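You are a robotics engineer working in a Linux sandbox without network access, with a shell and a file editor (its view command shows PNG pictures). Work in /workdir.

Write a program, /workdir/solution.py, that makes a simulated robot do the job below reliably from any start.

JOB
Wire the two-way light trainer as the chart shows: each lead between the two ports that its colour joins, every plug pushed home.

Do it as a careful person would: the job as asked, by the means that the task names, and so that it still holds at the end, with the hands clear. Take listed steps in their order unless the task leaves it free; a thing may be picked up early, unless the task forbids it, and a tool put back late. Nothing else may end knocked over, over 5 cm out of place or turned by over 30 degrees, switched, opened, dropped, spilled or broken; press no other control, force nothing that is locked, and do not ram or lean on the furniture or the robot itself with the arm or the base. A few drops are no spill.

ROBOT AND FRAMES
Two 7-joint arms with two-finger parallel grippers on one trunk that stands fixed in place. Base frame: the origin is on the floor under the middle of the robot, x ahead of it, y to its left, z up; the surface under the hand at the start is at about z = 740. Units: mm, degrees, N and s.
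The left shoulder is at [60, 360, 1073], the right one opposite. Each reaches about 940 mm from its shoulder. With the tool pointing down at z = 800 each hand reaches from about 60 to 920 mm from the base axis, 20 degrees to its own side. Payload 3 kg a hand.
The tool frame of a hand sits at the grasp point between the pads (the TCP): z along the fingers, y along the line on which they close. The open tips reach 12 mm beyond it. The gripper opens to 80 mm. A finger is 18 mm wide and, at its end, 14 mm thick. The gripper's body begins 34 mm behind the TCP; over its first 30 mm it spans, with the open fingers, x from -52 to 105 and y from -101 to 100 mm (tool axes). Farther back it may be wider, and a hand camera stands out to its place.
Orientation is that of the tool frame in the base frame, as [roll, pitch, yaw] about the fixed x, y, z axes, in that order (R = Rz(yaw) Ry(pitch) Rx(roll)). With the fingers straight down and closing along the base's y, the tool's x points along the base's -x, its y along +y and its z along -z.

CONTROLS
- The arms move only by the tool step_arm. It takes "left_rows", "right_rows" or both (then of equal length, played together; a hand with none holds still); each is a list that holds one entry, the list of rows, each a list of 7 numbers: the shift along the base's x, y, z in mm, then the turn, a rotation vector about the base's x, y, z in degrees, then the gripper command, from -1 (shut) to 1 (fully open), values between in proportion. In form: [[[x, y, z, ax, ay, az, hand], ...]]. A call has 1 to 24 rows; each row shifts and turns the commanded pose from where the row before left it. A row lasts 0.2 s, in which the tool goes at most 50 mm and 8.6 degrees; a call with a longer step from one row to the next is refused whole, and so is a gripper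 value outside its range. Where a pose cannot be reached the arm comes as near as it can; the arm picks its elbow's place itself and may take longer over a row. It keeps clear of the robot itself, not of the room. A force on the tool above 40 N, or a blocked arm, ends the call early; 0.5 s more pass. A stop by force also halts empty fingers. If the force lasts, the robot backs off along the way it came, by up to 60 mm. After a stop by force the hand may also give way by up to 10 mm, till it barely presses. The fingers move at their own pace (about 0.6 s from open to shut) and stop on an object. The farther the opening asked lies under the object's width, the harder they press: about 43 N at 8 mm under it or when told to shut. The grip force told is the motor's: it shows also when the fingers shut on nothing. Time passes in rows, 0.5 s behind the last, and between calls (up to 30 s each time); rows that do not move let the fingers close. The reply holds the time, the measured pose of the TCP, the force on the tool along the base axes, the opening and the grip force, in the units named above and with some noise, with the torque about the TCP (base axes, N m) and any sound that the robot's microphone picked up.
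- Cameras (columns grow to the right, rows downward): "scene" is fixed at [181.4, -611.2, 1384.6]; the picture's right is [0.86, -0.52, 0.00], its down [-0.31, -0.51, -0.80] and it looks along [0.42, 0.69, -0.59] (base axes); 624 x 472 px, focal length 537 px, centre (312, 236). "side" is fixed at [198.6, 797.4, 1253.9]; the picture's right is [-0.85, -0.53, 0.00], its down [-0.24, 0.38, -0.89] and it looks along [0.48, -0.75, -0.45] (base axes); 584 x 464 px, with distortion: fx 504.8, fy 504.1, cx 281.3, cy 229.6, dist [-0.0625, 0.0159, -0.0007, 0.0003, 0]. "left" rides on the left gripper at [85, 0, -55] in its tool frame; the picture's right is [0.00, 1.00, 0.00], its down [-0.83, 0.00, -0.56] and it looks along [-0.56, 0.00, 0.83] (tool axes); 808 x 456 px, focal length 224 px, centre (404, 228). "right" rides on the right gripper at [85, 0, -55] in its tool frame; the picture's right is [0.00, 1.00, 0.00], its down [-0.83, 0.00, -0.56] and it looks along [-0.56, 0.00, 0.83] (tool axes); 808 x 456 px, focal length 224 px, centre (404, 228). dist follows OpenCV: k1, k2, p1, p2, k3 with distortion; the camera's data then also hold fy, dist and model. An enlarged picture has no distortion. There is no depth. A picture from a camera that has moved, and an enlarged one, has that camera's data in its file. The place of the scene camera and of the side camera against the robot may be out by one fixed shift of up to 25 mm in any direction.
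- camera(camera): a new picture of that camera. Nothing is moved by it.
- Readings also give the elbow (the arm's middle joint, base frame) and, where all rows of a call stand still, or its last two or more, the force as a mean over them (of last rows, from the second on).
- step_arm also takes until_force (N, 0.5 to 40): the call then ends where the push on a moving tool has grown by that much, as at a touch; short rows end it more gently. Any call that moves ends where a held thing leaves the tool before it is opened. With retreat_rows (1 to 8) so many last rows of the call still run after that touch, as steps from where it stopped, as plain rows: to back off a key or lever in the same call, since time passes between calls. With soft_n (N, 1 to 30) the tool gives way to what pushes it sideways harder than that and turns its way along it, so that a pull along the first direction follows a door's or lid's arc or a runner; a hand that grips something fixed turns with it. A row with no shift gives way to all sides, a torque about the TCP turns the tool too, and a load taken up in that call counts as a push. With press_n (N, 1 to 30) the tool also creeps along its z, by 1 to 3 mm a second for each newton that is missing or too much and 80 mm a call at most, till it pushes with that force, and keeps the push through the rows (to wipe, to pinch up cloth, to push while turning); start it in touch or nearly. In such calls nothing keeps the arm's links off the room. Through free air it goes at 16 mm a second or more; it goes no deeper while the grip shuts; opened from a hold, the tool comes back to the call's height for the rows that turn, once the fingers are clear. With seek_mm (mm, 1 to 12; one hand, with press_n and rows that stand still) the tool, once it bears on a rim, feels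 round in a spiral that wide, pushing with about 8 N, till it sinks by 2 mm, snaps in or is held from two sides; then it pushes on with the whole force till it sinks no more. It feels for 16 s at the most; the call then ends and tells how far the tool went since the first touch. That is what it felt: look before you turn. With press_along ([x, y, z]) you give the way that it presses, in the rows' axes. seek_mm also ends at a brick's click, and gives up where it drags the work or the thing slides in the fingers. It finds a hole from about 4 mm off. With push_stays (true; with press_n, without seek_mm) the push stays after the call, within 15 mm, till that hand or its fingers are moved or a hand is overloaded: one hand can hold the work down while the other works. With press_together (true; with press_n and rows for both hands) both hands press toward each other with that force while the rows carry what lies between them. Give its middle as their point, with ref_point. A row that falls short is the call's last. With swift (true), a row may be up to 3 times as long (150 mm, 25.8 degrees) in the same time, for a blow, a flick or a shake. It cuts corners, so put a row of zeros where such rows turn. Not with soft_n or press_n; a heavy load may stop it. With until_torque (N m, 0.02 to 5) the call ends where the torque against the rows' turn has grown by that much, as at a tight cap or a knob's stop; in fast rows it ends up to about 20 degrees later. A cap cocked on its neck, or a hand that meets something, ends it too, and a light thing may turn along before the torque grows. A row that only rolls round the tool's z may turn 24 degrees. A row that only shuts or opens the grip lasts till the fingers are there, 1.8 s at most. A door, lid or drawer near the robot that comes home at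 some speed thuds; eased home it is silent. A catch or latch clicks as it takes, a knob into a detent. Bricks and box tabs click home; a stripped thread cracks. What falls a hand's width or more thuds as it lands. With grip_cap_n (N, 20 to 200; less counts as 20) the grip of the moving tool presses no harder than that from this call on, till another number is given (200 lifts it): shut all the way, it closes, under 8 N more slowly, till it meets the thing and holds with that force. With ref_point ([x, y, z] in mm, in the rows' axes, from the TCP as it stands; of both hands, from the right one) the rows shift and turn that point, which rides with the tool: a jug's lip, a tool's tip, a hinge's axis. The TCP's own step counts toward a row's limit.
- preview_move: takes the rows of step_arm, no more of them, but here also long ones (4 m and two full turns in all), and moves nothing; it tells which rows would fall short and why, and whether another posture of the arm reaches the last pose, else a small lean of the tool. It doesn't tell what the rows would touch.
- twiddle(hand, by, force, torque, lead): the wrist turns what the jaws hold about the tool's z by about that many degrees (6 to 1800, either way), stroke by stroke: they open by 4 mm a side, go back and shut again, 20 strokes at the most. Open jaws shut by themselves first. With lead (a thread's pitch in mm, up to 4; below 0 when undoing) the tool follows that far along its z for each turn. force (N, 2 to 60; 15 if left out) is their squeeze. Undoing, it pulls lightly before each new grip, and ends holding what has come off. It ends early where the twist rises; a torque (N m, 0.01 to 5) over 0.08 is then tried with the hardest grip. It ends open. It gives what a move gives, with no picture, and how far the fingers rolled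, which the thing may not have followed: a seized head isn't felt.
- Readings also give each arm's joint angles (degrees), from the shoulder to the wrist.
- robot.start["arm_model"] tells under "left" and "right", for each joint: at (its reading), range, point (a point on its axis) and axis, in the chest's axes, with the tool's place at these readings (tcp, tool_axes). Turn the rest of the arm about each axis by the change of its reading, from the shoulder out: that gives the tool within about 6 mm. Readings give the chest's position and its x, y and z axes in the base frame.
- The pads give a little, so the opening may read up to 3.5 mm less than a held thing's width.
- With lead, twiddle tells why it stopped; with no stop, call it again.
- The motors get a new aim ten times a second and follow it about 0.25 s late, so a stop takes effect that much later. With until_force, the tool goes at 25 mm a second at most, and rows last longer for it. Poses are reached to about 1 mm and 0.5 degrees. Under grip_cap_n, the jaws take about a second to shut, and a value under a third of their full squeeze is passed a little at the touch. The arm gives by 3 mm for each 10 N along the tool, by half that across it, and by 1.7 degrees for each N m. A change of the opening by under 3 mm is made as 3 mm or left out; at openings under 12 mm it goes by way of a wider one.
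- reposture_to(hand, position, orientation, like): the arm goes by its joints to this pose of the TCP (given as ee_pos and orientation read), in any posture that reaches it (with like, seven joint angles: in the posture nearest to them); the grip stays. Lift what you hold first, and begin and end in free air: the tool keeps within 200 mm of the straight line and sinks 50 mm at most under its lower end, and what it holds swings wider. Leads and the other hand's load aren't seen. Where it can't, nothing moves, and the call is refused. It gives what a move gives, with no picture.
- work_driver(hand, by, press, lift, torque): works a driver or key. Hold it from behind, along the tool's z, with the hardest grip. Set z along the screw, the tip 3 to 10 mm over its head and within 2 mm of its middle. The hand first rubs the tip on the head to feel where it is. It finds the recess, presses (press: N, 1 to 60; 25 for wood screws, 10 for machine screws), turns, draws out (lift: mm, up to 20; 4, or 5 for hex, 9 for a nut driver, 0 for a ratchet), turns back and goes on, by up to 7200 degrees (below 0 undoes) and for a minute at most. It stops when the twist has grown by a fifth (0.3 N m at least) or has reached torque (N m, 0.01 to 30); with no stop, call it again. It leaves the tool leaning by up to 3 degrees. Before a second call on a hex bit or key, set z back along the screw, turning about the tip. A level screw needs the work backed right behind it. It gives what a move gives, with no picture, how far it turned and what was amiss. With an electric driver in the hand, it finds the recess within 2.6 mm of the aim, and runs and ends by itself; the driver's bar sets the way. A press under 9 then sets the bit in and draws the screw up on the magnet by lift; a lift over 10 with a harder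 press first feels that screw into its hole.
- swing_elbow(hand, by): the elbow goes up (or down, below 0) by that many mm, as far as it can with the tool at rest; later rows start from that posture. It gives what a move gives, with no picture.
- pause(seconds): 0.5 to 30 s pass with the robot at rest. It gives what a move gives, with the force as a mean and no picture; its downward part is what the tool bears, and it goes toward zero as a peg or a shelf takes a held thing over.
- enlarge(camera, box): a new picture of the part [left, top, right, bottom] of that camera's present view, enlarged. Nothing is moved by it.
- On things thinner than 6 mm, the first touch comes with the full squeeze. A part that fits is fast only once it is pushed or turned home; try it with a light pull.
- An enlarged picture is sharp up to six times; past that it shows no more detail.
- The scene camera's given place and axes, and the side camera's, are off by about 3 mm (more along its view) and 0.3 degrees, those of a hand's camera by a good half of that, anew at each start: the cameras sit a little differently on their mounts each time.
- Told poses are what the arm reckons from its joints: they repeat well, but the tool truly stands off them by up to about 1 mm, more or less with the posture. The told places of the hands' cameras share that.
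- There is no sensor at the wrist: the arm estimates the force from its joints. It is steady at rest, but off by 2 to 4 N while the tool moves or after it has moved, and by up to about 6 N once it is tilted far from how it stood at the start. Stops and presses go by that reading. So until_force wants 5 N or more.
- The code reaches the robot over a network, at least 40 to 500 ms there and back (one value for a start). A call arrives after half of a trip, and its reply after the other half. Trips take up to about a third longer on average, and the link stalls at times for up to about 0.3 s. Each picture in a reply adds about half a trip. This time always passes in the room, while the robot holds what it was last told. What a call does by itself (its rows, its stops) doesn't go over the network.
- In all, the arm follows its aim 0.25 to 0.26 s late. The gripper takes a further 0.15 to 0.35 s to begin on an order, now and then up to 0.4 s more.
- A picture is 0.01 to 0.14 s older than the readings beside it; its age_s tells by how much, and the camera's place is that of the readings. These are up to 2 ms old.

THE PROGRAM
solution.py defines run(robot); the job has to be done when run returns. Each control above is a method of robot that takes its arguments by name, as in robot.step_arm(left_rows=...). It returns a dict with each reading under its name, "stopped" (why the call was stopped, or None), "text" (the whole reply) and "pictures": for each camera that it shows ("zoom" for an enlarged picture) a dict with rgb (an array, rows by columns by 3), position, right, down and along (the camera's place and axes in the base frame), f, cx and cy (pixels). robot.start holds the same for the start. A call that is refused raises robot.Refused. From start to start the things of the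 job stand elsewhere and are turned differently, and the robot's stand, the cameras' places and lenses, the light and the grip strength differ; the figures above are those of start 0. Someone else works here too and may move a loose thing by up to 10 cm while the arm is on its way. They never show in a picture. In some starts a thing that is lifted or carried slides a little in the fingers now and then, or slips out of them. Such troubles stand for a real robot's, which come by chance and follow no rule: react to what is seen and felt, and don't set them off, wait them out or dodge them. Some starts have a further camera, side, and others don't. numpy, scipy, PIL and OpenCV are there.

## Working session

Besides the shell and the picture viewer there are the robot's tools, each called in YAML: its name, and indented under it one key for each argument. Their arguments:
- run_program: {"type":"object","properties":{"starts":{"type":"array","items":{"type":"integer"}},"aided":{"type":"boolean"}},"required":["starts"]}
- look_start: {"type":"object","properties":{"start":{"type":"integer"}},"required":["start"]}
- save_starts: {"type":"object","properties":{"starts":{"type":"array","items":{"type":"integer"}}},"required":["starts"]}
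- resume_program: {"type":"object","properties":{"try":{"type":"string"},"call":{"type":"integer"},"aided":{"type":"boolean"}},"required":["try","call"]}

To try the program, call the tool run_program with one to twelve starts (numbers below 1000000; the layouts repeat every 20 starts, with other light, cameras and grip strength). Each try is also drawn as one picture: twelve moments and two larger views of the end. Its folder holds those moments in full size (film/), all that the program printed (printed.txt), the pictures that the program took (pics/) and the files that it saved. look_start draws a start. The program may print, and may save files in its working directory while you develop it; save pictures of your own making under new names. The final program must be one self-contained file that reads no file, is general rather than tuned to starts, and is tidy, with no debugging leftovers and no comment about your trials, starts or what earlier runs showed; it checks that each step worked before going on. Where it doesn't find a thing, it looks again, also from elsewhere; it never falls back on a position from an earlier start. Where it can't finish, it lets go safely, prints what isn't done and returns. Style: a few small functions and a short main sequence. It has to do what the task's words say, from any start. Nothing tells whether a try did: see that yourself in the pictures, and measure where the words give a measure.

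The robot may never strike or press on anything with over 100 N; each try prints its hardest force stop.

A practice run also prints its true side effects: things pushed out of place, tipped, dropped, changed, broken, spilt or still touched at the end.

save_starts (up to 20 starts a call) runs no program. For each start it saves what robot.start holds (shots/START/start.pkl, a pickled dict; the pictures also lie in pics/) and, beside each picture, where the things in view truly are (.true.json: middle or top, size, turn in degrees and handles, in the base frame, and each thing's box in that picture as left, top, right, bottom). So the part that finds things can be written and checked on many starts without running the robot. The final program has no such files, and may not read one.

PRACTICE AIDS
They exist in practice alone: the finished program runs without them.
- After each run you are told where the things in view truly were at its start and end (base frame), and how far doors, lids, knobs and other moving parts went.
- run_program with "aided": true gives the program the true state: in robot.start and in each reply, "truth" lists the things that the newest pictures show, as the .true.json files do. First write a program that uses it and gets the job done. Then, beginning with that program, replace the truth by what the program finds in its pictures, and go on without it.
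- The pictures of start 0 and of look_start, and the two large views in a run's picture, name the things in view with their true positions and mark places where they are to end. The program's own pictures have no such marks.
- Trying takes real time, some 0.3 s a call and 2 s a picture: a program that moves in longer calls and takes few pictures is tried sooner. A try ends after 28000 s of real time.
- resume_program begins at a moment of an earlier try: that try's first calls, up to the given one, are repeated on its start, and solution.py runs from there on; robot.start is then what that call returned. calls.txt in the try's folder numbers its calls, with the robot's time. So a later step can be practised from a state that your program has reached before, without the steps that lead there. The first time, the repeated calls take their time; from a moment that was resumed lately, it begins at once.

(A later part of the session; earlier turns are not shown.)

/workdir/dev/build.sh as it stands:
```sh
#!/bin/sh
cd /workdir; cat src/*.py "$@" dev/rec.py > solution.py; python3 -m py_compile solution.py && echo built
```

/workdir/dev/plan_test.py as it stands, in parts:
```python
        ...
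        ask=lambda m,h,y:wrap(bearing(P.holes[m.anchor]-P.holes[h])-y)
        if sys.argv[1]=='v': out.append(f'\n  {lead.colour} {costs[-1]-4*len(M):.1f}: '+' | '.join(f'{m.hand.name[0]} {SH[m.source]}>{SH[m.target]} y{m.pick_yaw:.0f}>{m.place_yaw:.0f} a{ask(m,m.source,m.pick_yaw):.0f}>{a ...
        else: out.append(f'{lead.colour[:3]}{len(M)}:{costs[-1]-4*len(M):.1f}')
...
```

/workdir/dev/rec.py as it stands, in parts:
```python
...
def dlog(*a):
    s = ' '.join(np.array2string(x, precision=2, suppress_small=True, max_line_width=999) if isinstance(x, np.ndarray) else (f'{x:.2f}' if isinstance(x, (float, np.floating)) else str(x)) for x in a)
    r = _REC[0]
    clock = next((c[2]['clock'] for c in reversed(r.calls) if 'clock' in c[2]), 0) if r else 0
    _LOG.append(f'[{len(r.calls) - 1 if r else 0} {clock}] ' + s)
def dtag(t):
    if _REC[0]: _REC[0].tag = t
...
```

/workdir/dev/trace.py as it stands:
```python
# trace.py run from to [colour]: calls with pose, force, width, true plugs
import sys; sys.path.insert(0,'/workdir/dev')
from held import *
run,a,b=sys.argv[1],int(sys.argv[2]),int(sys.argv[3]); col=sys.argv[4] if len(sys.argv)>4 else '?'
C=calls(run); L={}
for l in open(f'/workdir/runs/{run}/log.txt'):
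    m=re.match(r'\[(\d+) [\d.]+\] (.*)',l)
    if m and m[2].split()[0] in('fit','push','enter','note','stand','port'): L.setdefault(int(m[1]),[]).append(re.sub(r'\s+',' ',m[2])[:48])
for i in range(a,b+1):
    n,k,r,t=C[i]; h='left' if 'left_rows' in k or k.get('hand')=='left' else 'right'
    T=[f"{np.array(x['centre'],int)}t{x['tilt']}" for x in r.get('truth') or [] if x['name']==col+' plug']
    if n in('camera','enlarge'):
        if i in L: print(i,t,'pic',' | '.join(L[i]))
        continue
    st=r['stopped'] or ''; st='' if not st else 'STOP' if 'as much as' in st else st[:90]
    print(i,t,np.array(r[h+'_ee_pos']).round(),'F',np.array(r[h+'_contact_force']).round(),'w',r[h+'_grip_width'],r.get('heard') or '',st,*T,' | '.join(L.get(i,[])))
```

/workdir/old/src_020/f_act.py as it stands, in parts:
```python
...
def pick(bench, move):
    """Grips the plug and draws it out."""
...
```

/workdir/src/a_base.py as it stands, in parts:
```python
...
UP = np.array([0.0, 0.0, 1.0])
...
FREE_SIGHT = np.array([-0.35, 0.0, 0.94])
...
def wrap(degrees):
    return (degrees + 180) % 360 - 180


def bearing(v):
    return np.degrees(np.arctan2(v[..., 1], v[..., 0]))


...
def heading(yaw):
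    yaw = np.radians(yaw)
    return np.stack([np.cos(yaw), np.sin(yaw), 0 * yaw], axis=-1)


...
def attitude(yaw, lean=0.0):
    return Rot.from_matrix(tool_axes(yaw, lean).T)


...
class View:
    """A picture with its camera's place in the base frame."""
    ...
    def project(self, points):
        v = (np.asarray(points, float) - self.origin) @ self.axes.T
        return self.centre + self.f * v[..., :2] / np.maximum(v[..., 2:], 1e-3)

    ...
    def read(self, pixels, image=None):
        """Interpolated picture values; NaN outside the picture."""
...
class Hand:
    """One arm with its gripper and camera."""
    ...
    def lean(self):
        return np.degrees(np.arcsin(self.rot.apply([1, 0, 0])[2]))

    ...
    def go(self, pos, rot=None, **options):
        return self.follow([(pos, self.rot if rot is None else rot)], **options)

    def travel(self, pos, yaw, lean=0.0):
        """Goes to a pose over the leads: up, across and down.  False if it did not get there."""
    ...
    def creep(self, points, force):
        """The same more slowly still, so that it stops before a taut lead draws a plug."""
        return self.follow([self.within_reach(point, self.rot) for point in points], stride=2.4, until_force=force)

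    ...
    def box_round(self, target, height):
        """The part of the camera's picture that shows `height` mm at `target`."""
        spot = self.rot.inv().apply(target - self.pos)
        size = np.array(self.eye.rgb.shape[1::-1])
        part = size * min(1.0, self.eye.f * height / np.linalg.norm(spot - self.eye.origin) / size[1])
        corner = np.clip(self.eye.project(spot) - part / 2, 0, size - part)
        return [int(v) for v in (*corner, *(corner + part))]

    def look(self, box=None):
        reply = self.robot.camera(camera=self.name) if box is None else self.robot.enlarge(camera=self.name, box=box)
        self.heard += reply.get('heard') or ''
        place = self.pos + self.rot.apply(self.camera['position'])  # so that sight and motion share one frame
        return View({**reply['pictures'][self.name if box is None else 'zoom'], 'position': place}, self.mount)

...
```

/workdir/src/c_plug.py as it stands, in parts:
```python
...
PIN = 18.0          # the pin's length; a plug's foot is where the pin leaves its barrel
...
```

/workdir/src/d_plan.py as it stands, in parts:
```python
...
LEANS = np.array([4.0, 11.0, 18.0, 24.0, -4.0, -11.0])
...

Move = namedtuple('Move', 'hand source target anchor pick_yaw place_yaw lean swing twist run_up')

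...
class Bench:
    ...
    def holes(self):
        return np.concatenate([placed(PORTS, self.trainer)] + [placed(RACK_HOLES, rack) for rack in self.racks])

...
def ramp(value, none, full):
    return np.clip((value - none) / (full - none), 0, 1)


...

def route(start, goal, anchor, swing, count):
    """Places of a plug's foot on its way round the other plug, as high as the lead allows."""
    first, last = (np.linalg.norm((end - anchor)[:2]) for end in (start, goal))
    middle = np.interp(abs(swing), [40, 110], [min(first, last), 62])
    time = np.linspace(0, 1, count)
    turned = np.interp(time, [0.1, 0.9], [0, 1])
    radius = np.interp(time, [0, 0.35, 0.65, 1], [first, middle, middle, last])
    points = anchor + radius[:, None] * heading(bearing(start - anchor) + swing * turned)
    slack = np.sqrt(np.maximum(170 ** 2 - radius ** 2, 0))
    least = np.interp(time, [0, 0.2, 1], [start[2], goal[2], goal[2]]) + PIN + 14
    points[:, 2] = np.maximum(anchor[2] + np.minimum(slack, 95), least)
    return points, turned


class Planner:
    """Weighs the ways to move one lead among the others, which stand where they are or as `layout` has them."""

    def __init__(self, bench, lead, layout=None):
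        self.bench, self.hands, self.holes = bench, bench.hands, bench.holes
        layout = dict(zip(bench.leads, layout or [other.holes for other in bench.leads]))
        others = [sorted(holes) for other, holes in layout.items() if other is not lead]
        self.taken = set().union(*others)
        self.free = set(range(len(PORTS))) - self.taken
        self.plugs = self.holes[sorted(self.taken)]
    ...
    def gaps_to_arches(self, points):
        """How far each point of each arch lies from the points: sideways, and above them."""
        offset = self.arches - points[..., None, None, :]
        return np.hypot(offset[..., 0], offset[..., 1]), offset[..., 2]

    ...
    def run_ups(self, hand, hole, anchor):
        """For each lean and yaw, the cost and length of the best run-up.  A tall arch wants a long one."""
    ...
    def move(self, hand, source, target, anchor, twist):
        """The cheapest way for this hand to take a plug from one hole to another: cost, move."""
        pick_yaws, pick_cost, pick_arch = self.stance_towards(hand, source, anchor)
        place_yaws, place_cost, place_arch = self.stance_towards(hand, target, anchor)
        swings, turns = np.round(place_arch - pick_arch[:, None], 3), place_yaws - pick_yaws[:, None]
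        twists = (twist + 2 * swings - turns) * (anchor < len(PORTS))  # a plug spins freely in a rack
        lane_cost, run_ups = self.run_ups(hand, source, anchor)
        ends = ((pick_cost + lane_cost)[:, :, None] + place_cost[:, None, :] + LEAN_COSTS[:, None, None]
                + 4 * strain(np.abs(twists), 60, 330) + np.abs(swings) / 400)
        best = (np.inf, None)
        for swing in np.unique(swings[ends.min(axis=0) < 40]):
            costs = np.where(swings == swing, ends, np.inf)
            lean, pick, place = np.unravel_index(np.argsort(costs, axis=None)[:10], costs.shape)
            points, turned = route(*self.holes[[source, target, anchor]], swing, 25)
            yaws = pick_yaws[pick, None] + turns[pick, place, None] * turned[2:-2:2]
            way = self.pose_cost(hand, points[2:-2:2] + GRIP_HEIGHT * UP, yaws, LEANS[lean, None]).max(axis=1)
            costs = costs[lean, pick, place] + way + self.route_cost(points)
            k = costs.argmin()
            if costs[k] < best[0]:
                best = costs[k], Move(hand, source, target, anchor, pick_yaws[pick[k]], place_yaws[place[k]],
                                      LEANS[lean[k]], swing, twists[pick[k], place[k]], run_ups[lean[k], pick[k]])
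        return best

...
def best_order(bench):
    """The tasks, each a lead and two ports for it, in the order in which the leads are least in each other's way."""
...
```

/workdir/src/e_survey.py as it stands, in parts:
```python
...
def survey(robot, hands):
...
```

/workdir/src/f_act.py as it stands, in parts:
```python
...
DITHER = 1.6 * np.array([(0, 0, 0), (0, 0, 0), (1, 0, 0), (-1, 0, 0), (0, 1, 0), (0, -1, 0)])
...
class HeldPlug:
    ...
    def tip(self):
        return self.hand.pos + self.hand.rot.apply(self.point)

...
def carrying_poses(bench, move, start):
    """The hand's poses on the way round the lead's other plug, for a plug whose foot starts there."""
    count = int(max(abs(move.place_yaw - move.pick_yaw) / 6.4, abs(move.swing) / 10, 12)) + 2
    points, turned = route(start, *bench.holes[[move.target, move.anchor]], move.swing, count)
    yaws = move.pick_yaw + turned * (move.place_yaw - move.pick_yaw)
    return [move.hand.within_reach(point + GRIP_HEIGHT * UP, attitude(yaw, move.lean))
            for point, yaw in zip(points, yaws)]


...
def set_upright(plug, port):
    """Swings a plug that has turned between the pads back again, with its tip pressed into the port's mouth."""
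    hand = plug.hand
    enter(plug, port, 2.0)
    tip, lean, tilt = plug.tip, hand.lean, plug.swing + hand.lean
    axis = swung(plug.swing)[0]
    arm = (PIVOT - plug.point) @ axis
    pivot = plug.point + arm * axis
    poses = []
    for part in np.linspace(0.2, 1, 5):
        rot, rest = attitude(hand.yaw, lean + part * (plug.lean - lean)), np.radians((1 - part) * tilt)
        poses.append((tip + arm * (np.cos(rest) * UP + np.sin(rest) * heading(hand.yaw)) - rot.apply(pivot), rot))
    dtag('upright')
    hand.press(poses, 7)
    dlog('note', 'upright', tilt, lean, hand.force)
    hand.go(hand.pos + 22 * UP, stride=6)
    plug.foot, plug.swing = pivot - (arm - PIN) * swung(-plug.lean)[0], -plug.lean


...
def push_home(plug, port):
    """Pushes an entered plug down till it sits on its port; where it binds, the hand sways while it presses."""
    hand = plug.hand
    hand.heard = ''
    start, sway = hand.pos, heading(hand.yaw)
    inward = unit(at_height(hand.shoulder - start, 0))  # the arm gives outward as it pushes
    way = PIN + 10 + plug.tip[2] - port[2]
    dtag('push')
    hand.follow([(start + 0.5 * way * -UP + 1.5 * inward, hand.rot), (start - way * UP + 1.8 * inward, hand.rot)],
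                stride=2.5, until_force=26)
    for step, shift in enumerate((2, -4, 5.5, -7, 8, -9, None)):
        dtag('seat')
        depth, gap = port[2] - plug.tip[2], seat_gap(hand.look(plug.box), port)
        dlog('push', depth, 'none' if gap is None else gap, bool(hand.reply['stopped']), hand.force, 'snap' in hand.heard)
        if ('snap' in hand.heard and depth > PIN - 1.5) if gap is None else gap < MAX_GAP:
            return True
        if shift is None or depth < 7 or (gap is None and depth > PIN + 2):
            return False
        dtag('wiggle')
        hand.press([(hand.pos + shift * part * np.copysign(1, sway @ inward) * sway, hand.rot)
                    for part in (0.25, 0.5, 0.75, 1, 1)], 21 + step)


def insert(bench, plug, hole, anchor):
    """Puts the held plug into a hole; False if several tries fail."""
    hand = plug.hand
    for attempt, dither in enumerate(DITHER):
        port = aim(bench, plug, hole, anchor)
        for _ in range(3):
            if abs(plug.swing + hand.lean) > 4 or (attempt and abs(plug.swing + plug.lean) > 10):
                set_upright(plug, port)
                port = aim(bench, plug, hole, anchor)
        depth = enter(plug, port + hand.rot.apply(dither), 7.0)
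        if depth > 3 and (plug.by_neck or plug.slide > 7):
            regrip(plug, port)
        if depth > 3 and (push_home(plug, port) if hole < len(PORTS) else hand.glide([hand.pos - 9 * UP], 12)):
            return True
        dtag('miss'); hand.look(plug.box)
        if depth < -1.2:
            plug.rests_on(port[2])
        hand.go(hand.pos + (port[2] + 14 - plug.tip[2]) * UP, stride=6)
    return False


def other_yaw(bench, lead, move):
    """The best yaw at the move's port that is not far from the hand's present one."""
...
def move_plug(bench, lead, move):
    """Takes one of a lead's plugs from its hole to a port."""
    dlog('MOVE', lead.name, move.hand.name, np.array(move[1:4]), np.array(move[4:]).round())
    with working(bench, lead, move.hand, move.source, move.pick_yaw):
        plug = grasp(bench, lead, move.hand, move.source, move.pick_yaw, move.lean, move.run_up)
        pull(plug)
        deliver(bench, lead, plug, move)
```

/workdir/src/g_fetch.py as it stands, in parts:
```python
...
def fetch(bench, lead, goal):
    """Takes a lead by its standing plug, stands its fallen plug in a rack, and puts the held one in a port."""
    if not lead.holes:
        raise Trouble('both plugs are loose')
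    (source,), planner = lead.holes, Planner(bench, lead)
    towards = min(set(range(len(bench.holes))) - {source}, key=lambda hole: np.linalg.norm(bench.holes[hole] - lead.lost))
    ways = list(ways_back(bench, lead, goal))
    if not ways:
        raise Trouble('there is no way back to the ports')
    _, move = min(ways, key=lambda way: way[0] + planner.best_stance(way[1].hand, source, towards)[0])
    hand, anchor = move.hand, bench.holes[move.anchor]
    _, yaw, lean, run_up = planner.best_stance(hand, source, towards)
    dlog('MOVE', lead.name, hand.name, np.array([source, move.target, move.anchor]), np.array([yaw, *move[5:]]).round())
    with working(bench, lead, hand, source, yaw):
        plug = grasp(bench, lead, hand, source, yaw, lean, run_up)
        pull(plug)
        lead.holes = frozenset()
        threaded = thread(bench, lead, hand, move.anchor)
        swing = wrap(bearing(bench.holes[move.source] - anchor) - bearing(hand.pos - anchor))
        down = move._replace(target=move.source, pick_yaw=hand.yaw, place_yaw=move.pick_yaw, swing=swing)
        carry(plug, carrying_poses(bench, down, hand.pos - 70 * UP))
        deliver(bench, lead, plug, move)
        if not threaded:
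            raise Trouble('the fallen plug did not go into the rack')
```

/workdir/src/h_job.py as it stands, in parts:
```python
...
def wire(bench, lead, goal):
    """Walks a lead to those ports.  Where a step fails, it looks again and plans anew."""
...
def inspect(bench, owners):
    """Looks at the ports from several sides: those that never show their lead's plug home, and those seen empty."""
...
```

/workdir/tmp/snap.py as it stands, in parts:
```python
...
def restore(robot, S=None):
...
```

```bash
cd /workdir && python3 - <<'E'
def sub(p,a,b):
    s=open(p).read(); assert s.count(a)==1,(p,a); open(p,'w').write(s.replace(a,b))
p='src/d_plan.py'
sub(p,"lean swing twist run_up')","lean swing twist run_up route')")
sub(p,"def route(start, goal, anchor, swing, count):","def high_route(start, goal, anchor, swing, count, closest=62.0):")
sub(p,"[min(first, last), 62])","[min(first, last), closest])")
sub(p,'''    return points, turned


class Planner''','''    return points, turned


def sweeping_route(start, goal, anchor, swing, count):
    """The same, but it ends low and from the side, so that the plug pushes away an arch that leans over its port."""
    aside = goal - 80 * np.sign(swing) * heading(bearing(goal - anchor) + 90)
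    swing += wrap(bearing(aside - anchor) - bearing(goal - anchor))
    points, turned = high_route(start, aside, anchor, swing, count, 110.0)
    return np.r_[points, np.linspace(aside, goal, 7) + (PIN + 19) * UP], np.r_[turned, np.ones(7)]


class Planner''')
sub(p,'''        best = (np.inf, None)
''','''        best, route = (np.inf, None), high_route
        if (self.gaps_to_arches(self.holes[[anchor, target]])[0].min(axis=-1).T < (15, 50)).all(axis=-1).any():
            route = sweeping_route  # the leads cross; the camera should trail behind the plug
            ends += 4 * ramp(np.sign(swings) * (place_arch - place_yaws), 20, -20)
''')
sub(p,'''                                      LEANS[lean[k]], swing, twists[pick[k], place[k]], run_ups[lean[k], pick[k]])''','''                                      LEANS[lean[k]], swing, twists[pick[k], place[k]], run_ups[lean[k], pick[k]],
                                      route)''')
p='src/f_act.py'
sub(p,"points, turned = route(start,","points, turned = move.route(start,")
sub(p,"np.array(move[4:]).round())","np.array(move[4:-1]).round(), move.route.__name__[0])")
sub(p,'''        dtag('wiggle')
''','''        dtag('wiggle')
        hand.heard = ''
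''')
sub(p,'''    hand = plug.hand
    for attempt, dither in enumerate(DITHER):''','''    hand, pushes = plug.hand, 0
    for attempt, dither in enumerate(DITHER):''')
sub(p,'''        hand.go(hand.pos + (port[2] + 14 - plug.tip[2]) * UP, stride=6)
    return False''','''        hand.go(hand.pos + (port[2] + 14 - plug.tip[2]) * UP, stride=6)
        pushes += depth > 3
        if pushes > 1:
            break
    return False''')
p='src/g_fetch.py'
sub(p,"*move[5:]]","*move[5:-1]]")
sub(p,"        down = move._replace(target=move.source, pick_yaw=hand.yaw, place_yaw=move.pick_yaw, swing=swing)\n","        down = move._replace(target=move.source, pick_yaw=hand.yaw, place_yaw=move.pick_yaw, swing=swing,\n                             route=high_route)\n")
E
grep -n "route(" src/*.py | cut -c1-110
sed -i "s/h{hook(P,m):.1f}'/h{hook(P,m):.1f}{\" SWEEP\"*(m.route is sweeping_route)}'/" dev/plan_test.py
(python3 dev/plan_test.py v 7 8 > tmp/p1.txt &  python3 dev/plan_test.py v 9 1 > tmp/p2.txt; wait); cut -c1-250 tmp/p1.txt tmp/p2.txt | grep -v "^  \(yellow\|orange\|purple\)"
```

```text
src/d_plan.py:82:def high_route(start, goal, anchor, swing, count, closest=62.0):
src/d_plan.py:96:def sweeping_route(start, goal, anchor, swing, count):
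src/d_plan.py:100:    points, turned = high_route(start, aside, anchor, swing, count, 110.0)
src/d_plan.py:226:            points, turned = route(*self.holes[[source, target, anchor]], swing, 25)
src/f_act.py:145:    points, turned = move.route(start, *bench.holes[[move.target, move.anchor]], move.swing, 
7 18 [115.  109.2] 38s hook 0.0 
  blue 3.2: r r>D1 y97>-68 a-7>-31 l4 s-189 t-0 R40/130 h0.0 | r r>LN y55>198 a26>15 l4 s132 t121 R80/182 h0.0 
  green 6.2: l r>SE y-85>-229 a-5>-14 l4 s-153 t-0 R40/130 h0.0 | l r>LE y-87>54 a24>23 l4 s140 t140 R40/187 h0.0 
  blue 1.3: r D1>SN y40>-61 a-7>-42 l4 s-136 t-49 R80/157 h0.0 SWEEP 
  black 6.3: l r>FO y-96>45 a6>5 l4 s141 t0 R40/130 h0.0 | l r>D1 y-204>32 a74>45 l4 s207 t178 R80/164 h0.0 | l FO>U1 y-111>-143 a8>-50 l4 s-90 t30 R80/168 h0.0 
  brown 2.2: l r>SL y-95>41 a5>13 l4 s144 t0 R40/130 h0.0 | l r>FI y-141>13 a15>-17 l4 s121 t89 R80/119 h0.0 
  red 4.0: l r>FO y-99>45 a9>72 l4 s207 t0 R40/130 h0.0 | l r>MI y-91>39 a29>38 l4 s140 t149 R80/143 h0.0
8 18 [119.4 113.6] 38s hook 0.1 
  blue 5.6: r r>D1 y87>-65 a3>-43 l4 s-198 t-0 R40/130 h0.0 | r r>LN y41>213 a31>4 l18 s145 t118 R40/187 h0.0 
  green 7.5: l r>SE y-98>-193 a8>-44 l11 s-147 t-0 R40/130 h0.0 | l r>LE y-86>66 a30>15 l4 s138 t123 R40/191 h0.0 
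  blue 1.3: l D1>SN y33>-58 a4>-41 l4 s-136 t-62 R80/157 h0.0 SWEEP 
  black 5.2: l r>FO y-86>47 a-4>9 l4 s146 t0 R40/130 h0.0 | l r>D1 y-97>-231 a-27>-48 l4 s-154 t-175 R80/153 h0.0 | r FO>U1 y-55>194 a-44>-23 l4 s270 t116 R80/168 h0.0 
  brown 3.2: l r>SL y-98>41 a8>18 l4 s148 t0 R40/130 h0.0 | l r>FI y-96>26 a-26>-27 l4 s121 t120 R80/103 h0.0 
  red 3.1: l r>FO y-86>71 a-4>53 l4 s214 t0 R40/130 h0.0 | l r>MI y-88>53 a32>29 l4 s138 t134 R80/152 h0.0 
9 19 [119.  114.8] 30s hook 0.1 
  black 4.0: l r>SE y-81>59 a-9>13 l4 s162 t0 R40/130 h0.0 | l r>U1 y-82>-228 a-26>-33 l4 s-153 t-160 R80/154 h0.0 | l SE>D1 y-85>-8 a3>16 l4 s90 t-57 R80/152 h0.0 
  blue 6.4: r r>DC y94>189 a-4>53 l4 s152 t0 R40/130 h0.0 | r r>MI y86>-60 a-24>-21 l4 s-144 t-141 R80/97 h0.0 | r DC>LN y69>188 a29>9 l4 s98 t-63 R80/168 h0.0 
  green 4.4: l r>SE y-92>-217 a2>-39 l4 s-166 t-0 R40/130 h0.0 | l r>LE y-83>-223 a7>-38 l4 s-186 t-231 R80/151 h0.0 
  blue 1.9: l MI>SN y47>-58 a-31>-24 l4 s-98 t-155 R80/111 h0.0 SWEEP 
  red 3.4: l r>FO y-103>66 a13>28 l4 s184 t0 R40/130 h0.0 | l r>MI y-121>59 a35>39 l4 s184 t189 R80/147 h0.0 
  brown 3.7: l r>SL y-94>5 a4>22 l4 s118 t0 R40/130 h0.0 | l r>FI y-141>46 a-11>-29 l4 s169 t151 R60/163 h0.0
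1 19 [145.2 139.3] 39s hook 1.1 
  blue 3.4: r r>D1 y100>-68 a-10>-18 l4 s-176 t-0 R40/130 h0.0 | r r>LN y72>212 a22>7 l4 s125 t110 R40/186 h0.0 
  green 5.5: l r>SE y-104>-236 a14>-22 l4 s-169 t-0 R40/130 h0.0 | l r>LE y-94>59 a16>25 l4 s162 t171 R80/149 h0.0 
  blue 1.3: r D1>SN y52>-58 a-13>-39 l4 s-136 t-51 R80/157 h0.0 SWEEP 
  black 10.3: l r>FO y-102>23 a12>13 l4 s126 t0 R40/130 h0.0 | r r>D1 y163>52 a53>31 l4 s-133 t-154 R40/201 h0.1 | r FO>U1 y-63>189 a-33>-16 l4 s270 t133 R80/168 h0.0 
  brown 2.3: l r>SL y-88>46 a-2>-16 l4 s120 t0 R40/130 h0.0 | l r>FI y-147>26 a-4>-25 l4 s152 t131 R80/152 h0.0 
  red 4.3: l r>FO y-84>47 a-6>47 l4 s184 t0 R40/130 h0.0 | l r>MI y-124>41 a37>42 l4 s170 t175 R80/118 h0.0
```

```bash
cd /workdir && cat > dev/e25.py <<'E'


def run(robot):
    bench = survey(robot, [Hand(robot, 'left'), Hand(robot, 'right')])
    for lead, goal in best_order(bench):
        wire(bench, lead, goal)
        if not any(l.ports & {1, 2} for l in bench.unwired):
            break
    print(inspect(bench, {p: l for l in bench.leads if l.ports & {1, 2} for p in l.ports}), [l[l.index(']') + 7:][:40] for l in _LOG if 'note' in l])
E
dev/build.sh dev/e25.py
```

```text
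built
```

run_program:
  starts: [67,68,69,64,58,70,60,61]
  aided: true

```text
start 67: the program ran to its end; ended at 405 s after 167 calls; force stops 0; side effects: none; picture: runs/051_start67/film.png
truly, at the start (base frame, mm): red lead middle [474.0, 204.0, 850.0]; red plug middle [474.0, 269.0, 773.0], turned -90.0 degrees; red plug middle [474.0, 139.0, 773.0], turned -90.0 degrees; green lead middle [559.0, 204.0, 850.0]; green plug middle [559.0, 269.0, 773.0], turned -90.0 degrees; green plug middle [559.0, 139.0, 773.0], turned -90.0 degrees; black lead middle [644.0, 204.0, 850.0]; black plug middle [644.0, 269.0, 773.0], turned -90.0 degrees; black plug middle [644.0, 139.0, 773.0], turned -90.0 degrees; brown lead middle [729.0, 204.0, 850.0]; brown plug middle [729.0, 269.0, 773.0], turned -90.0 degrees; brown plug middle [729.0, 139.0, 773.0], turned -90.0 degrees; blue lead middle [474.0, -396.0, 850.0]; blue plug middle [474.0, -331.0, 773.0], turned -90.0 degrees; blue plug middle [474.0, -461.0, 773.0], turned -90.0 degrees; orange lead middle [559.0, -396.0, 850.0]
truly, at the end (base frame, mm): red lead middle [476.0, 183.0, 835.0]; red plug middle [474.0, 268.0, 773.0], turned -91.0 degrees; red plug middle [474.0, 140.0, 773.0], turned -89.0 degrees; green lead middle [652.0, -51.0, 866.0]; green plug middle [643.0, -24.0, 791.0], turned 141.0 degrees; green plug middle [626.0, -98.0, 791.0], turned -90.0 degrees; black lead middle [642.0, 179.0, 834.0]; black plug middle [644.0, 268.0, 773.0], turned -91.0 degrees; black plug middle [644.0, 139.0, 773.0], turned -88.0 degrees; brown lead middle [729.0, 204.0, 850.0]; brown plug middle [729.0, 269.0, 773.0], turned -90.0 degrees; brown plug middle [729.0, 139.0, 773.0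], turned -90.0 degrees; blue lead middle [647.0, -32.0, 867.0]; blue plug middle [634.0, -63.0, 791.0], turned -83.0 degrees; blue plug middle [651.0, 11.0, 791.0], turned 7.0 degrees; orange lead middle [563.0, -391.0, 849.0]
(set(), set()) []

start 68: the program ran to its end; ended at 419 s after 163 calls; force stops 0; side effects: none; picture: runs/051_start68/film.png
truly, at the start (base frame, mm): red lead middle [574.0, 304.0, 850.0]; red plug middle [574.0, 369.0, 773.0], turned -90.0 degrees; red plug middle [574.0, 239.0, 773.0], turned -90.0 degrees; green lead middle [659.0, 304.0, 850.0]; green plug middle [659.0, 369.0, 773.0], turned -90.0 degrees; green plug middle [659.0, 239.0, 773.0], turned -90.0 degrees; black lead middle [744.0, 304.0, 850.0]; black plug middle [744.0, 369.0, 773.0], turned -90.0 degrees; black plug middle [744.0, 239.0, 773.0], turned -90.0 degrees; brown lead middle [829.0, 304.0, 850.0]; brown plug middle [829.0, 369.0, 773.0], turned -90.0 degrees; brown plug middle [829.0, 239.0, 773.0], turned -90.0 degrees; blue lead middle [574.0, -296.0, 850.0]; blue plug middle [574.0, -231.0, 773.0], turned -90.0 degrees; blue plug middle [574.0, -361.0, 773.0], turned -90.0 degrees; orange lead middle [659.0, -296.0, 850.0]
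truly, at the end (base frame, mm): red lead middle [576.0, 279.0, 836.0]; red plug middle [574.0, 368.0, 773.0], turned -89.0 degrees; red plug middle [573.0, 238.0, 773.0], turned -94.0 degrees; green lead middle [768.0, 60.0, 831.0]; green plug middle [765.0, 81.0, 791.0], turned 162.0 degrees; green plug middle [753.0, 6.0, 791.0], turned -31.0 degrees; black lead middle [747.0, 281.0, 837.0]; black plug middle [744.0, 368.0, 773.0], turned -91.0 degrees; black plug middle [744.0, 239.0, 773.0], turned -91.0 degrees; brown lead middle [829.0, 304.0, 850.0]; brown plug middle [829.0, 369.0, 773.0], turned -90.0 degrees; brown plug middle [829.0, 239.0, 773.0], turned -90.0 degrees; blue lead middle [781.0, 69.0, 846.0]; blue plug middle [758.0, 42.0, 791.0], turned -54.0 degrees; blue plug middle [770.0, 117.0, 791.0], turned 31.0 degrees; orange lead middle [660.0, -295.0, 850.0]
(set(), set()) []

start 69: the program ran to its end; ended at 621 s after 279 calls; force stops 0; side effects: none; picture: runs/051_start69/film.png
truly, at the start (base frame, mm): red lead middle [474.0, 354.0, 850.0]; red plug middle [474.0, 419.0, 773.0], turned -90.0 degrees; red plug middle [474.0, 289.0, 773.0], turned -90.0 degrees; green lead middle [559.0, 354.0, 850.0]; green plug middle [559.0, 419.0, 773.0], turned -90.0 degrees; green plug middle [559.0, 289.0, 773.0], turned -90.0 degrees; black lead middle [644.0, 354.0, 850.0]; black plug middle [644.0, 419.0, 773.0], turned -90.0 degrees; black plug middle [644.0, 289.0, 773.0], turned -90.0 degrees; brown lead middle [729.0, 354.0, 850.0]; brown plug middle [729.0, 419.0, 773.0], turned -90.0 degrees; brown plug middle [729.0, 289.0, 773.0], turned -90.0 degrees; blue lead middle [474.0, -246.0, 850.0]; blue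 plug middle [474.0, -181.0, 773.0], turned -90.0 degrees; blue plug middle [474.0, -311.0, 773.0], turned -90.0 degrees; orange lead middle [559.0, -246.0, 850.0]
truly, at the end (base frame, mm): red lead middle [486.0, 337.0, 840.0]; red plug middle [474.0, 418.0, 773.0], turned -91.0 degrees; red plug middle [473.0, 290.0, 773.0], turned -83.0 degrees; green lead middle [604.0, 128.0, 836.0]; green plug middle [597.0, 140.0, 791.0], turned 143.0 degrees; green plug middle [608.0, 65.0, 791.0], turned 16.0 degrees; black lead middle [570.0, -38.0, 855.0]; black plug middle [510.0, -27.0, 791.0], turned 139.0 degrees; black plug middle [619.0, -11.0, 791.0], turned -91.0 degrees; brown lead middle [731.0, 350.0, 849.0]; brown plug middle [729.0, 420.0, 773.0], turned -86.0 degrees; brown plug middle [729.0, 288.0, 773.0], turned -92.0 degrees; blue lead middle [600.0, 123.0, 849.0]; blue plug middle [592.0, 176.0, 791.0], turned 69.0 degrees; blue plug middle [603.0, 100.0, 791.0], turned 122.0 degrees; orange lead middle [563.0, -239.0, 848.0]
(set(), set()) []

start 64: the program ran to its end; ended at 469 s after 189 calls; force stops 0; side effects: none; picture: runs/051_start64/film.png
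truly, at the start (base frame, mm): red lead middle [424.0, 254.0, 850.0]; red plug middle [424.0, 319.0, 773.0], turned -90.0 degrees; red plug middle [424.0, 189.0, 773.0], turned -90.0 degrees; green lead middle [509.0, 254.0, 850.0]; green plug middle [509.0, 319.0, 773.0], turned -90.0 degrees; green plug middle [509.0, 189.0, 773.0], turned -90.0 degrees; black lead middle [594.0, 254.0, 850.0]; black plug middle [594.0, 319.0, 773.0], turned -90.0 degrees; black plug middle [594.0, 189.0, 773.0], turned -90.0 degrees; brown lead middle [679.0, 254.0, 850.0]; brown plug middle [679.0, 319.0, 773.0], turned -90.0 degrees; brown plug middle [679.0, 189.0, 773.0], turned -90.0 degrees; blue lead middle [424.0, -346.0, 850.0]; blue plug middle [424.0, -281.0, 773.0], turned -90.0 degrees; blue plug middle [424.0, -411.0, 773.0], turned -90.0 degrees; orange lead middle [509.0, -346.0, 850.0]
truly, at the end (base frame, mm): red lead middle [437.0, 239.0, 840.0]; red plug middle [424.0, 318.0, 773.0], turned -93.0 degrees; red plug middle [424.0, 190.0, 773.0], turned -83.0 degrees; green lead middle [599.0, 28.0, 868.0]; green plug middle [598.0, 46.0, 793.0], turned 166.0 degrees; green plug middle [603.0, -30.0, 791.0], turned -69.0 degrees; black lead middle [587.0, 231.0, 838.0]; black plug middle [593.0, 318.0, 773.0], turned -86.0 degrees; black plug middle [595.0, 188.0, 773.0], turned -83.0 degrees; brown lead middle [679.0, 254.0, 850.0]; brown plug middle [679.0, 319.0, 773.0], turned -90.0 degrees; brown plug middle [679.0, 189.0, 773.0], turned -90.0 degrees; blue lead middle [611.0, 39.0, 851.0]; blue plug middle [600.0, 6.0, 791.0], turned -68.0 degrees; blue plug middle [595.0, 82.0, 791.0], turned -4.0 degrees; orange lead middle [507.0, -340.0, 848.0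]
({2}, set()) ['caught [-0.52 -1.14 21.1 ] [-2.1 -1.8 -4', 'caught [ 31.82 -43.88  13.1 ] [ 3.2 -1.9']

start 58: the program ran to its end; ended at 554 s after 236 calls; force stops 0; side effects: none; picture: runs/051_start58/film.png
truly, at the start (base frame, mm): red lead middle [474.0, 204.0, 850.0]; red plug middle [474.0, 269.0, 773.0], turned -90.0 degrees; red plug middle [474.0, 139.0, 773.0], turned -90.0 degrees; green lead middle [559.0, 204.0, 850.0]; green plug middle [559.0, 269.0, 773.0], turned -90.0 degrees; green plug middle [559.0, 139.0, 773.0], turned -90.0 degrees; black lead middle [644.0, 204.0, 850.0]; black plug middle [644.0, 269.0, 773.0], turned -90.0 degrees; black plug middle [644.0, 139.0, 773.0], turned -90.0 degrees; brown lead middle [729.0, 204.0, 850.0]; brown plug middle [729.0, 269.0, 773.0], turned -90.0 degrees; brown plug middle [729.0, 139.0, 773.0], turned -90.0 degrees; blue lead middle [474.0, -396.0, 850.0]; blue plug middle [474.0, -331.0, 773.0], turned -90.0 degrees; blue plug middle [474.0, -461.0, 773.0], turned -90.0 degrees; orange lead middle [559.0, -396.0, 850.0]
truly, at the end (base frame, mm): red lead middle [491.0, 199.0, 841.0]; red plug middle [474.0, 269.0, 773.0], turned -79.0 degrees; red plug middle [475.0, 138.0, 773.0], turned -139.0 degrees; green lead middle [645.0, -50.0, 852.0]; green plug middle [617.0, -106.0, 791.0], turned 89.0 degrees; green plug middle [619.0, -30.0, 791.0], turned 27.0 degrees; black lead middle [634.0, 182.0, 836.0]; black plug middle [643.0, 268.0, 773.0], turned -91.0 degrees; black plug middle [645.0, 139.0, 773.0], turned -90.0 degrees; brown lead middle [729.0, 204.0, 850.0]; brown plug middle [729.0, 269.0, 773.0], turned -90.0 degrees; brown plug middle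 [729.0, 139.0, 773.0], turned -90.0 degrees; blue lead middle [605.0, -62.0, 841.0]; blue plug middle [618.0, -70.0, 791.0], turned -101.0 degrees; blue plug middle [620.0, 6.0, 791.0], turned 6.0 degrees; orange lead middle [563.0, -391.0, 849.0]
SUPPLY E - LAMP E: the plug slipped out of the fingers
(set(), set()) ['trouble the plug slipped out of the fing', 'stands [ 0.  -0.4  0. ] 0.63 True True', 'stands [ 2.4 -3.8  0. ] 0.16 False False', 'stands [-0.4 -4.6  0. ] 0.21 False False', 'stands [3.8 2.4 0. ] 0.19 False False', 'stands [-4.2  1.4  0. ] 0.18 False False', 'hangs 1.15 [  18.03   -4.21 -213.46] 16.', 'hangs 1.24 [   8.27  -19.76 -216.  ] 16.', 'aimed [   6.61  -13.06 -213.97] 18.76', 'stands [-0.6 -0.8  0. ] 0.73 True True', 'regrip 7.06 6.93']

start 70: the program ran to its end; ended at 440 s after 167 calls; force stops 0; side effects: none; picture: runs/051_start70/film.png
truly, at the start (base frame, mm): red lead middle [574.0, 304.0, 850.0]; red plug middle [574.0, 369.0, 773.0], turned -90.0 degrees; red plug middle [574.0, 239.0, 773.0], turned -90.0 degrees; green lead middle [659.0, 304.0, 850.0]; green plug middle [659.0, 369.0, 773.0], turned -90.0 degrees; green plug middle [659.0, 239.0, 773.0], turned -90.0 degrees; black lead middle [744.0, 304.0, 850.0]; black plug middle [744.0, 369.0, 773.0], turned -90.0 degrees; black plug middle [744.0, 239.0, 773.0], turned -90.0 degrees; brown lead middle [829.0, 304.0, 850.0]; brown plug middle [829.0, 369.0, 773.0], turned -90.0 degrees; brown plug middle [829.0, 239.0, 773.0], turned -90.0 degrees; blue lead middle [574.0, -296.0, 850.0]; blue plug middle [574.0, -231.0, 773.0], turned -90.0 degrees; blue plug middle [574.0, -361.0, 773.0], turned -90.0 degrees; orange lead middle [659.0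, -296.0, 850.0]
truly, at the end (base frame, mm): red lead middle [582.0, 285.0, 837.0]; red plug middle [574.0, 368.0, 773.0], turned -91.0 degrees; red plug middle [573.0, 240.0, 773.0], turned -90.0 degrees; green lead middle [750.0, 73.0, 866.0]; green plug middle [754.0, 89.0, 791.0], turned 153.0 degrees; green plug middle [748.0, 14.0, 791.0], turned -79.0 degrees; black lead middle [748.0, 287.0, 843.0]; black plug middle [744.0, 369.0, 773.0], turned -90.0 degrees; black plug middle [745.0, 238.0, 773.0], turned -101.0 degrees; brown lead middle [829.0, 304.0, 850.0]; brown plug middle [829.0, 369.0, 773.0], turned -90.0 degrees; brown plug middle [829.0, 239.0, 773.0], turned -90.0 degrees; blue lead middle [767.0, 79.0, 848.0]; blue plug middle [751.0, 49.0, 791.0], turned -53.0 degrees; blue plug middle [756.0, 125.0, 791.0], turned 33.0 degrees; orange lead middle [660.0, -295.0, 850.0]
(set(), set()) ['caught [ 0.53 -2.15 24.  ] [-3.2 -2.5 -5']

start 60: the program ran to its end; ended at 423 s after 161 calls; force stops 0; side effects: none; picture: runs/051_start60/film.png
truly, at the start (base frame, mm): red lead middle [524.0, 354.0, 850.0]; red plug middle [524.0, 419.0, 773.0], turned -90.0 degrees; red plug middle [524.0, 289.0, 773.0], turned -90.0 degrees; green lead middle [609.0, 354.0, 850.0]; green plug middle [609.0, 419.0, 773.0], turned -90.0 degrees; green plug middle [609.0, 289.0, 773.0], turned -90.0 degrees; black lead middle [694.0, 354.0, 850.0]; black plug middle [694.0, 419.0, 773.0], turned -90.0 degrees; black plug middle [694.0, 289.0, 773.0], turned -90.0 degrees; brown lead middle [779.0, 354.0, 850.0]; brown plug middle [779.0, 419.0, 773.0], turned -90.0 degrees; brown plug middle [779.0, 289.0, 773.0], turned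 -90.0 degrees; blue lead middle [524.0, -246.0, 850.0]; blue plug middle [524.0, -181.0, 773.0], turned -90.0 degrees; blue plug middle [524.0, -311.0, 773.0], turned -90.0 degrees; orange lead middle [609.0, -246.0, 850.0]
truly, at the end (base frame, mm): red lead middle [521.0, 351.0, 849.0]; red plug middle [524.0, 419.0, 773.0], turned -93.0 degrees; red plug middle [524.0, 288.0, 773.0], turned -87.0 degrees; green lead middle [677.0, 102.0, 831.0]; green plug middle [671.0, 120.0, 791.0], turned 160.0 degrees; green plug middle [656.0, 46.0, 791.0], turned -27.0 degrees; black lead middle [686.0, 331.0, 836.0]; black plug middle [694.0, 418.0, 773.0], turned -91.0 degrees; black plug middle [694.0, 290.0, 773.0], turned -88.0 degrees; brown lead middle [779.0, 354.0, 850.0]; brown plug middle [779.0, 419.0, 773.0], turned -90.0 degrees; brown plug middle [779.0, 289.0, 773.0], turned -90.0 degrees; blue lead middle [687.0, 103.0, 849.0]; blue plug middle [663.0, 81.0, 791.0], turned -82.0 degrees; blue plug middle [678.0, 156.0, 791.0], turned -1.0 degrees; orange lead middle [611.0, -240.0, 849.0]
(set(), set()) []

start 61: the program ran to its end; ended at 750 s after 337 calls; force stops 0; side effects: none; picture: runs/051_start61/film.png
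truly, at the start (base frame, mm): red lead middle [424.0, 154.0, 850.0]; red plug middle [424.0, 219.0, 773.0], turned -90.0 degrees; red plug middle [424.0, 89.0, 773.0], turned -90.0 degrees; green lead middle [509.0, 154.0, 850.0]; green plug middle [509.0, 219.0, 773.0], turned -90.0 degrees; green plug middle [509.0, 89.0, 773.0], turned -90.0 degrees; black lead middle [594.0, 154.0, 850.0]; black plug middle [594.0, 219.0, 773.0], turned -90.0 degrees; black plug middle [594.0, 89.0, 773.0], turned -90.0 degrees; brown lead middle [679.0, 154.0, 850.0]; brown plug middle [679.0, 219.0, 773.0], turned -90.0 degrees; brown plug middle [679.0, 89.0, 773.0], turned -90.0 degrees; blue lead middle [424.0, -446.0, 850.0]; blue plug middle [424.0, -381.0, 773.0], turned -90.0 degrees; blue plug middle [424.0, -511.0, 773.0], turned -90.0 degrees; orange lead middle [509.0, -446.0, 850.0]
truly, at the end (base frame, mm): red lead middle [438.0, 140.0, 840.0]; red plug middle [425.0, 218.0, 773.0], turned -92.0 degrees; red plug middle [423.0, 89.0, 773.0], turned -86.0 degrees; green lead middle [501.0, -79.0, 845.0]; green plug middle [536.0, -58.0, 791.0], turned 144.0 degrees; green plug middle [528.0, -133.0, 791.0], turned -67.0 degrees; black lead middle [490.0, -187.0, 844.0]; black plug middle [410.0, -196.0, 791.0], turned 97.0 degrees; black plug middle [519.0, -209.0, 791.0], turned -109.0 degrees; brown lead middle [677.0, 149.0, 848.0]; brown plug middle [679.0, 220.0, 773.0], turned -91.0 degrees; brown plug middle [679.0, 88.0, 773.0], turned -88.0 degrees; blue lead middle [568.0, -85.0, 837.0]; blue plug middle [532.0, -97.0, 791.0], turned -113.0 degrees; blue plug middle [541.0, -22.0, 791.0], turned -99.0 degrees; orange lead middle [509.0, -444.0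, 850.0]
(set(), set()) ['upright 0.15 26.50 [-0.6  0.7  4.1]', 'upright 15.36 -12.00 [-0.8  2.1  4.5]', 'regrip 7.82 7.08', 'caught [36.73 -1.19 42.1 ] [-2.9  1.9 -3', 'caught [ 36.13 -39.18  15.2 ] [-3.7 -0.5']
```

```bash
cd /workdir; python3 dev/trace.py 051_start64 140 180 | cut -c1-130 | grep -v pic; grep MOVE runs/051_start{64,70,61}/log.txt | grep " s$" | cut -c1-140; cat dev/snap.py | head -40; cat dev/peeks.py
```

```text
140 grasp [ 498. -114.  809.] F [-1. -2.  1.] w 27.0   
142 open [ 498. -114.  809.] F [-1. -2.  1.] w 11.5   
143 pull [ 499. -114.  841.] F [-1. -2. -2.] w 11.5 pop  
144 carry [493.  29. 903.] F [ 0. -2. -2.] w 11.5   
145 carry [582.  81. 845.] F [-1. -0.  1.] w 11.5   
146 carry [596.  82. 846.] F [-2. -1.  0.] w 11.5   
147 first [597.  74. 861.] F [-1. -1. -1.] w 11.5   
149 first [596.  81. 846.] F [ 1. -1.  1.] w 11.5   
151 higher [596.  81. 836.] F [ 0. -0.  0.] w 11.5   
152 enter [595.  80. 830.] F [-0. -0.  1.] w 11.5   
153 enter [596.  82. 831.] F [-1. -1. -0.] w 11.5   
154 enter [596.  82. 822.] F [-3. -2.  6.] w 11.5   enter 5.29 [-0.12 0.64] [-2.9 -2.2 6.2]
155 push [595.  82. 810.] F [-5. -4. 24.] w 11.5 snap  
157 seat [595.  82. 810.] F [ 0. -1.  1.] w 24.5   
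158 release [595.  80. 802.] F [-1. -1.  2.] w 24.5   
159 release [595.  81. 829.] F [-1. -0. -4.] w 24.5  STOP 
160 release [594.  81. 831.] F [-2. -2. -5.] w 24.5  STOP note caught [-0.52 -1.14 21.1 ] [-2.1 -1.8 -4.6]
162 caught [594.  81. 830.] F [-2. -2. -4.] w 24.5   
163 caught [595.  81. 832.] F [-1. -2. -6.] w 24.5  STOP 
164 caught [563.  82. 811.] F [ 0.  1. -0.] w 24.5   
165 caught [540.  82. 819.] F [ 1. -1. -3.] w 24.5  STOP 
166 caught [541.  81. 823.] F [ 3. -2. -4.] w 24.5  STOP note caught [ 31.82 -43.88 13.1 ] [ 3.2 -1.9 -4.
168 caught [540.  82. 823.] F [ 4. -2. -5.] w 24.5   
169 caught [575.  90. 812.] F [-2. -1. -1.] w 24.5   
170 caught [583.  97. 812.] F [-2. -0. -0.] w 24.5   
171 caught [594.  82. 848.] F [-2. -1. -2.] w 24.5   
172 caught [594.  82. 906.] F [-0. -0. -2.] w 24.5   
173 caught [594.  82. 942.] F [ 1. -0. -1.] w 24.5   
175 after [ 430. -430. 1060.] F [-1. -0. -0.] w 24.5   
176 audit [488.  24. 979.] F [ 1. -0.  1.] w 24.1   
178 audit [507. 110. 979.] F [ 1. -1.  1.] w 24.1   
180 audit [506. -18. 979.] F [ 2. -0. -2.] w 24.1   
runs/051_start64/log.txt:[134 346.1] MOVE SUPPLY N - LAMP N right [13  1  3] [  44.  -53.    4. -136.  -25.   80.] s
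runs/051_start70/log.txt:[132 356.1] MOVE SUPPLY N - LAMP N left [13  1  3] [  33.  -58.    4. -136.  -53.   80.] s
runs/051_start61/log.txt:[305 681.2] MOVE SUPPLY N - LAMP N left [10  1  3] [-25. -77.   4. -63. -15.  80.] s
# snap.py run idx -> tmp/snap.py with restore(robot) giving the bench as it was at that call
import sys,base64,zlib; sys.path.insert(0,'/workdir/dev')
from miss import *
import risk
def snapshot(run,idx):
    P=pics(run); M=mounts(run); L=open(f'/workdir/runs/{run}/log.txt').read(); C=calls(run)
    cal=[p for p in P if p[2]=='cal']; V=lambda p:View(p[3],M[p[1]][0])
    white={p[1]:panel_white(V(p),M[p[1]][1]) for p in cal}
    def fine(v,T):
        e=edge_map(v,1.0); return max((T+[0,0,0,d] for d in np.arange(-.006,.0061,.001)),key=lambda q:edge_score(v,e,PORT_LINE,placed(PORTS,q),UP).sum())
    poses={n:fine(V([p for p in cal if p[1]==n][0]),M[n][1]) for n in M}
    face=np.median([face_print(V(p),poses[p[1]]) for p in cal],axis=0)
    T=(poses['left']+poses['right'])/2
    for m in re.finditer(r'\[(\d+) [\d.]+\] follow \[(.*?)\] (\S+)',L):
        if int(m[1])<=idx and float(m[3])>.14: T[:2]=np.array(m[2].split(),float)[:2]
    racks=[np.array(m.split(),float) for m in re.findall(r'\] rack \[(.*?)\]',L)][:2]; racks=[np.r_[r[:2],762,r[2]] for r in racks]; cols=[]
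    for p,r in zip([p for p in P if p[2]=='rack'],racks):
        cols+=list(tint(np.reshape([plug_colour(V(p),f) for f in placed(RACK_HOLES,r)],(-1,2,3)).mean(1),white[p[1]]))
    chart=np.array(re.findall(r'\] chart \S+ \[(.*?)\]',L)[-1].split(),float)
    W=[(10,11),(2,4),(6,13),(0,9),(1,3),(12,15),(5,8),(7,14)]; holes=[{16+2*i,17+2*i} for i in range(8)]; tw=[0.]*8
    ms=[m for m in risk.moves([run]) if m['i']<idx]; done=[int(x) for x in re.findall(r'\[(\d+) [\d.]+\] push',L)]
    for m,n in zip(ms,ms[1:]+[{'i':idx}]):
        k=[i for i,h in enumerate(holes) if m['h'][2] in h][0]
        if m['grip'] and m['grip'][0]>8:
            holes[k]={m['h'][2]}|({m['h'][1]} if any(m['i']<d<=n['i'] for d in done) else set()); tw[k]=m['v'][4]
    return dict(mount={n:M[n][0] for n in M},white=white,camera={n:hand_of(run,n).camera for n in M},face=face.astype(np.float32),T=T,racks=racks,chart=chart,W=W,holes=holes,cols=cols,tw=tw)
RESTORE='''
def restore(robot, S=None):
    import pickle, base64, zlib
    S = S or pickle.loads(zlib.decompress(base64.b64decode(SNAP)))
    robot.start = dict(robot.start); robot.start.setdefault('arm_model', S.get('arm_model'))
    if 'left' not in robot.start['pictures'] or 'rgb' not in robot.start['pictures']['left'] or 'right' not in robot.start['pictures']:
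        robot.start['pictures'] = {n: robot.camera(camera=n)['pictures'][n] for n in ('left', 'right')}
    hands = [Hand(robot, n) for n in ('left', 'right')]
    for h in hands:
        h.mount, h.white, h.camera = S['mount'][h.name], S['white'][h.name], S['camera'][h.name]
        h.eye = h.own(View(robot.start['pictures'][h.name])); h.opening = 0.0 if h.width < 14 else h.width
    leads = [Lead(p, h, c) for p, h, c in zip(S['W'], S['holes'], S['cols'])]
    for l, t in zip(leads, S['tw']): l.twist = t
    return Bench(hands, S['T'], S['face'], S['racks'], S['chart'], leads)
import sys; sys.path.insert(0,'/workdir/dev')
from off import *; from mont import mont
ims=[]
for run in sys.argv[3:]:
  for p in pics(run,'peek'):
    if p[3]['f']<1000: continue
    im=p[3]['rgb'][:,:,::-1].copy(); cv2.putText(im,f'{run} {p[0]}',(4,22),0,.8,(0,255,255),2); ims.append(im)
mont(ims[:12],int(sys.argv[1]),int(sys.argv[2]),out='/workdir/tmp/a.jpg',gamma=.75)
```

```bash
cd /workdir && cat > dev/e26.py <<'E'


def spy(robot, spyhand, hand):
    dtag('peek'); spyhand.look(spyhand.box_round(hand.pos + 25 * UP - 20 * heading(hand.yaw), 190))

def peek(hand):
    global SCENE
    SCENE = globals().get('SCENE') or View(hand.robot.camera(camera='scene')['pictures']['scene'])
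    u, v = SCENE.project(hand.pos + 30 * UP)
    dtag('peek'); hand.robot.enlarge(camera='scene', box=[int(u - 70), int(v - 56), int(u + 70), int(v + 56)])

def run(robot):
    bench = restore(robot)
    other, hand = sorted(bench.hands, key=lambda h: -h.pos[2]); hand.opening = 24.0
    target = hand.pos + 25 * UP
    def aim_from(yaw):
        rot = attitude(yaw, -33)
        other.travel(target - rot.apply(other.eye.origin + 420 * FREE_SIGHT), yaw, -33); dlog('note', other.pos)
    low = hand.pos
    aim_from(-other.side * 110); spy(robot, other, hand); peek(hand)
    hand.go(low + 4 * UP); hand.creep([low + 22 * UP], 7)
    spy(robot, other, hand); peek(hand)
    aim_from(-other.side * 70); spy(robot, other, hand)
    aim_from(-other.side * 30); spy(robot, other, hand)
    print([l[l.index(']') + 7:] for l in _LOG if 'note' in l])
E
python3 dev/snap.py 051_start64 157 && dev/build.sh tmp/snap.py dev/e26.py
```

```text
[548.42 -34.78 779.59   0.07] [{16, 17}, {2, 4}, {20, 21}, {22, 23}, {1, 3}, {26, 27}, {28, 29}, {30, 31}]
built
```

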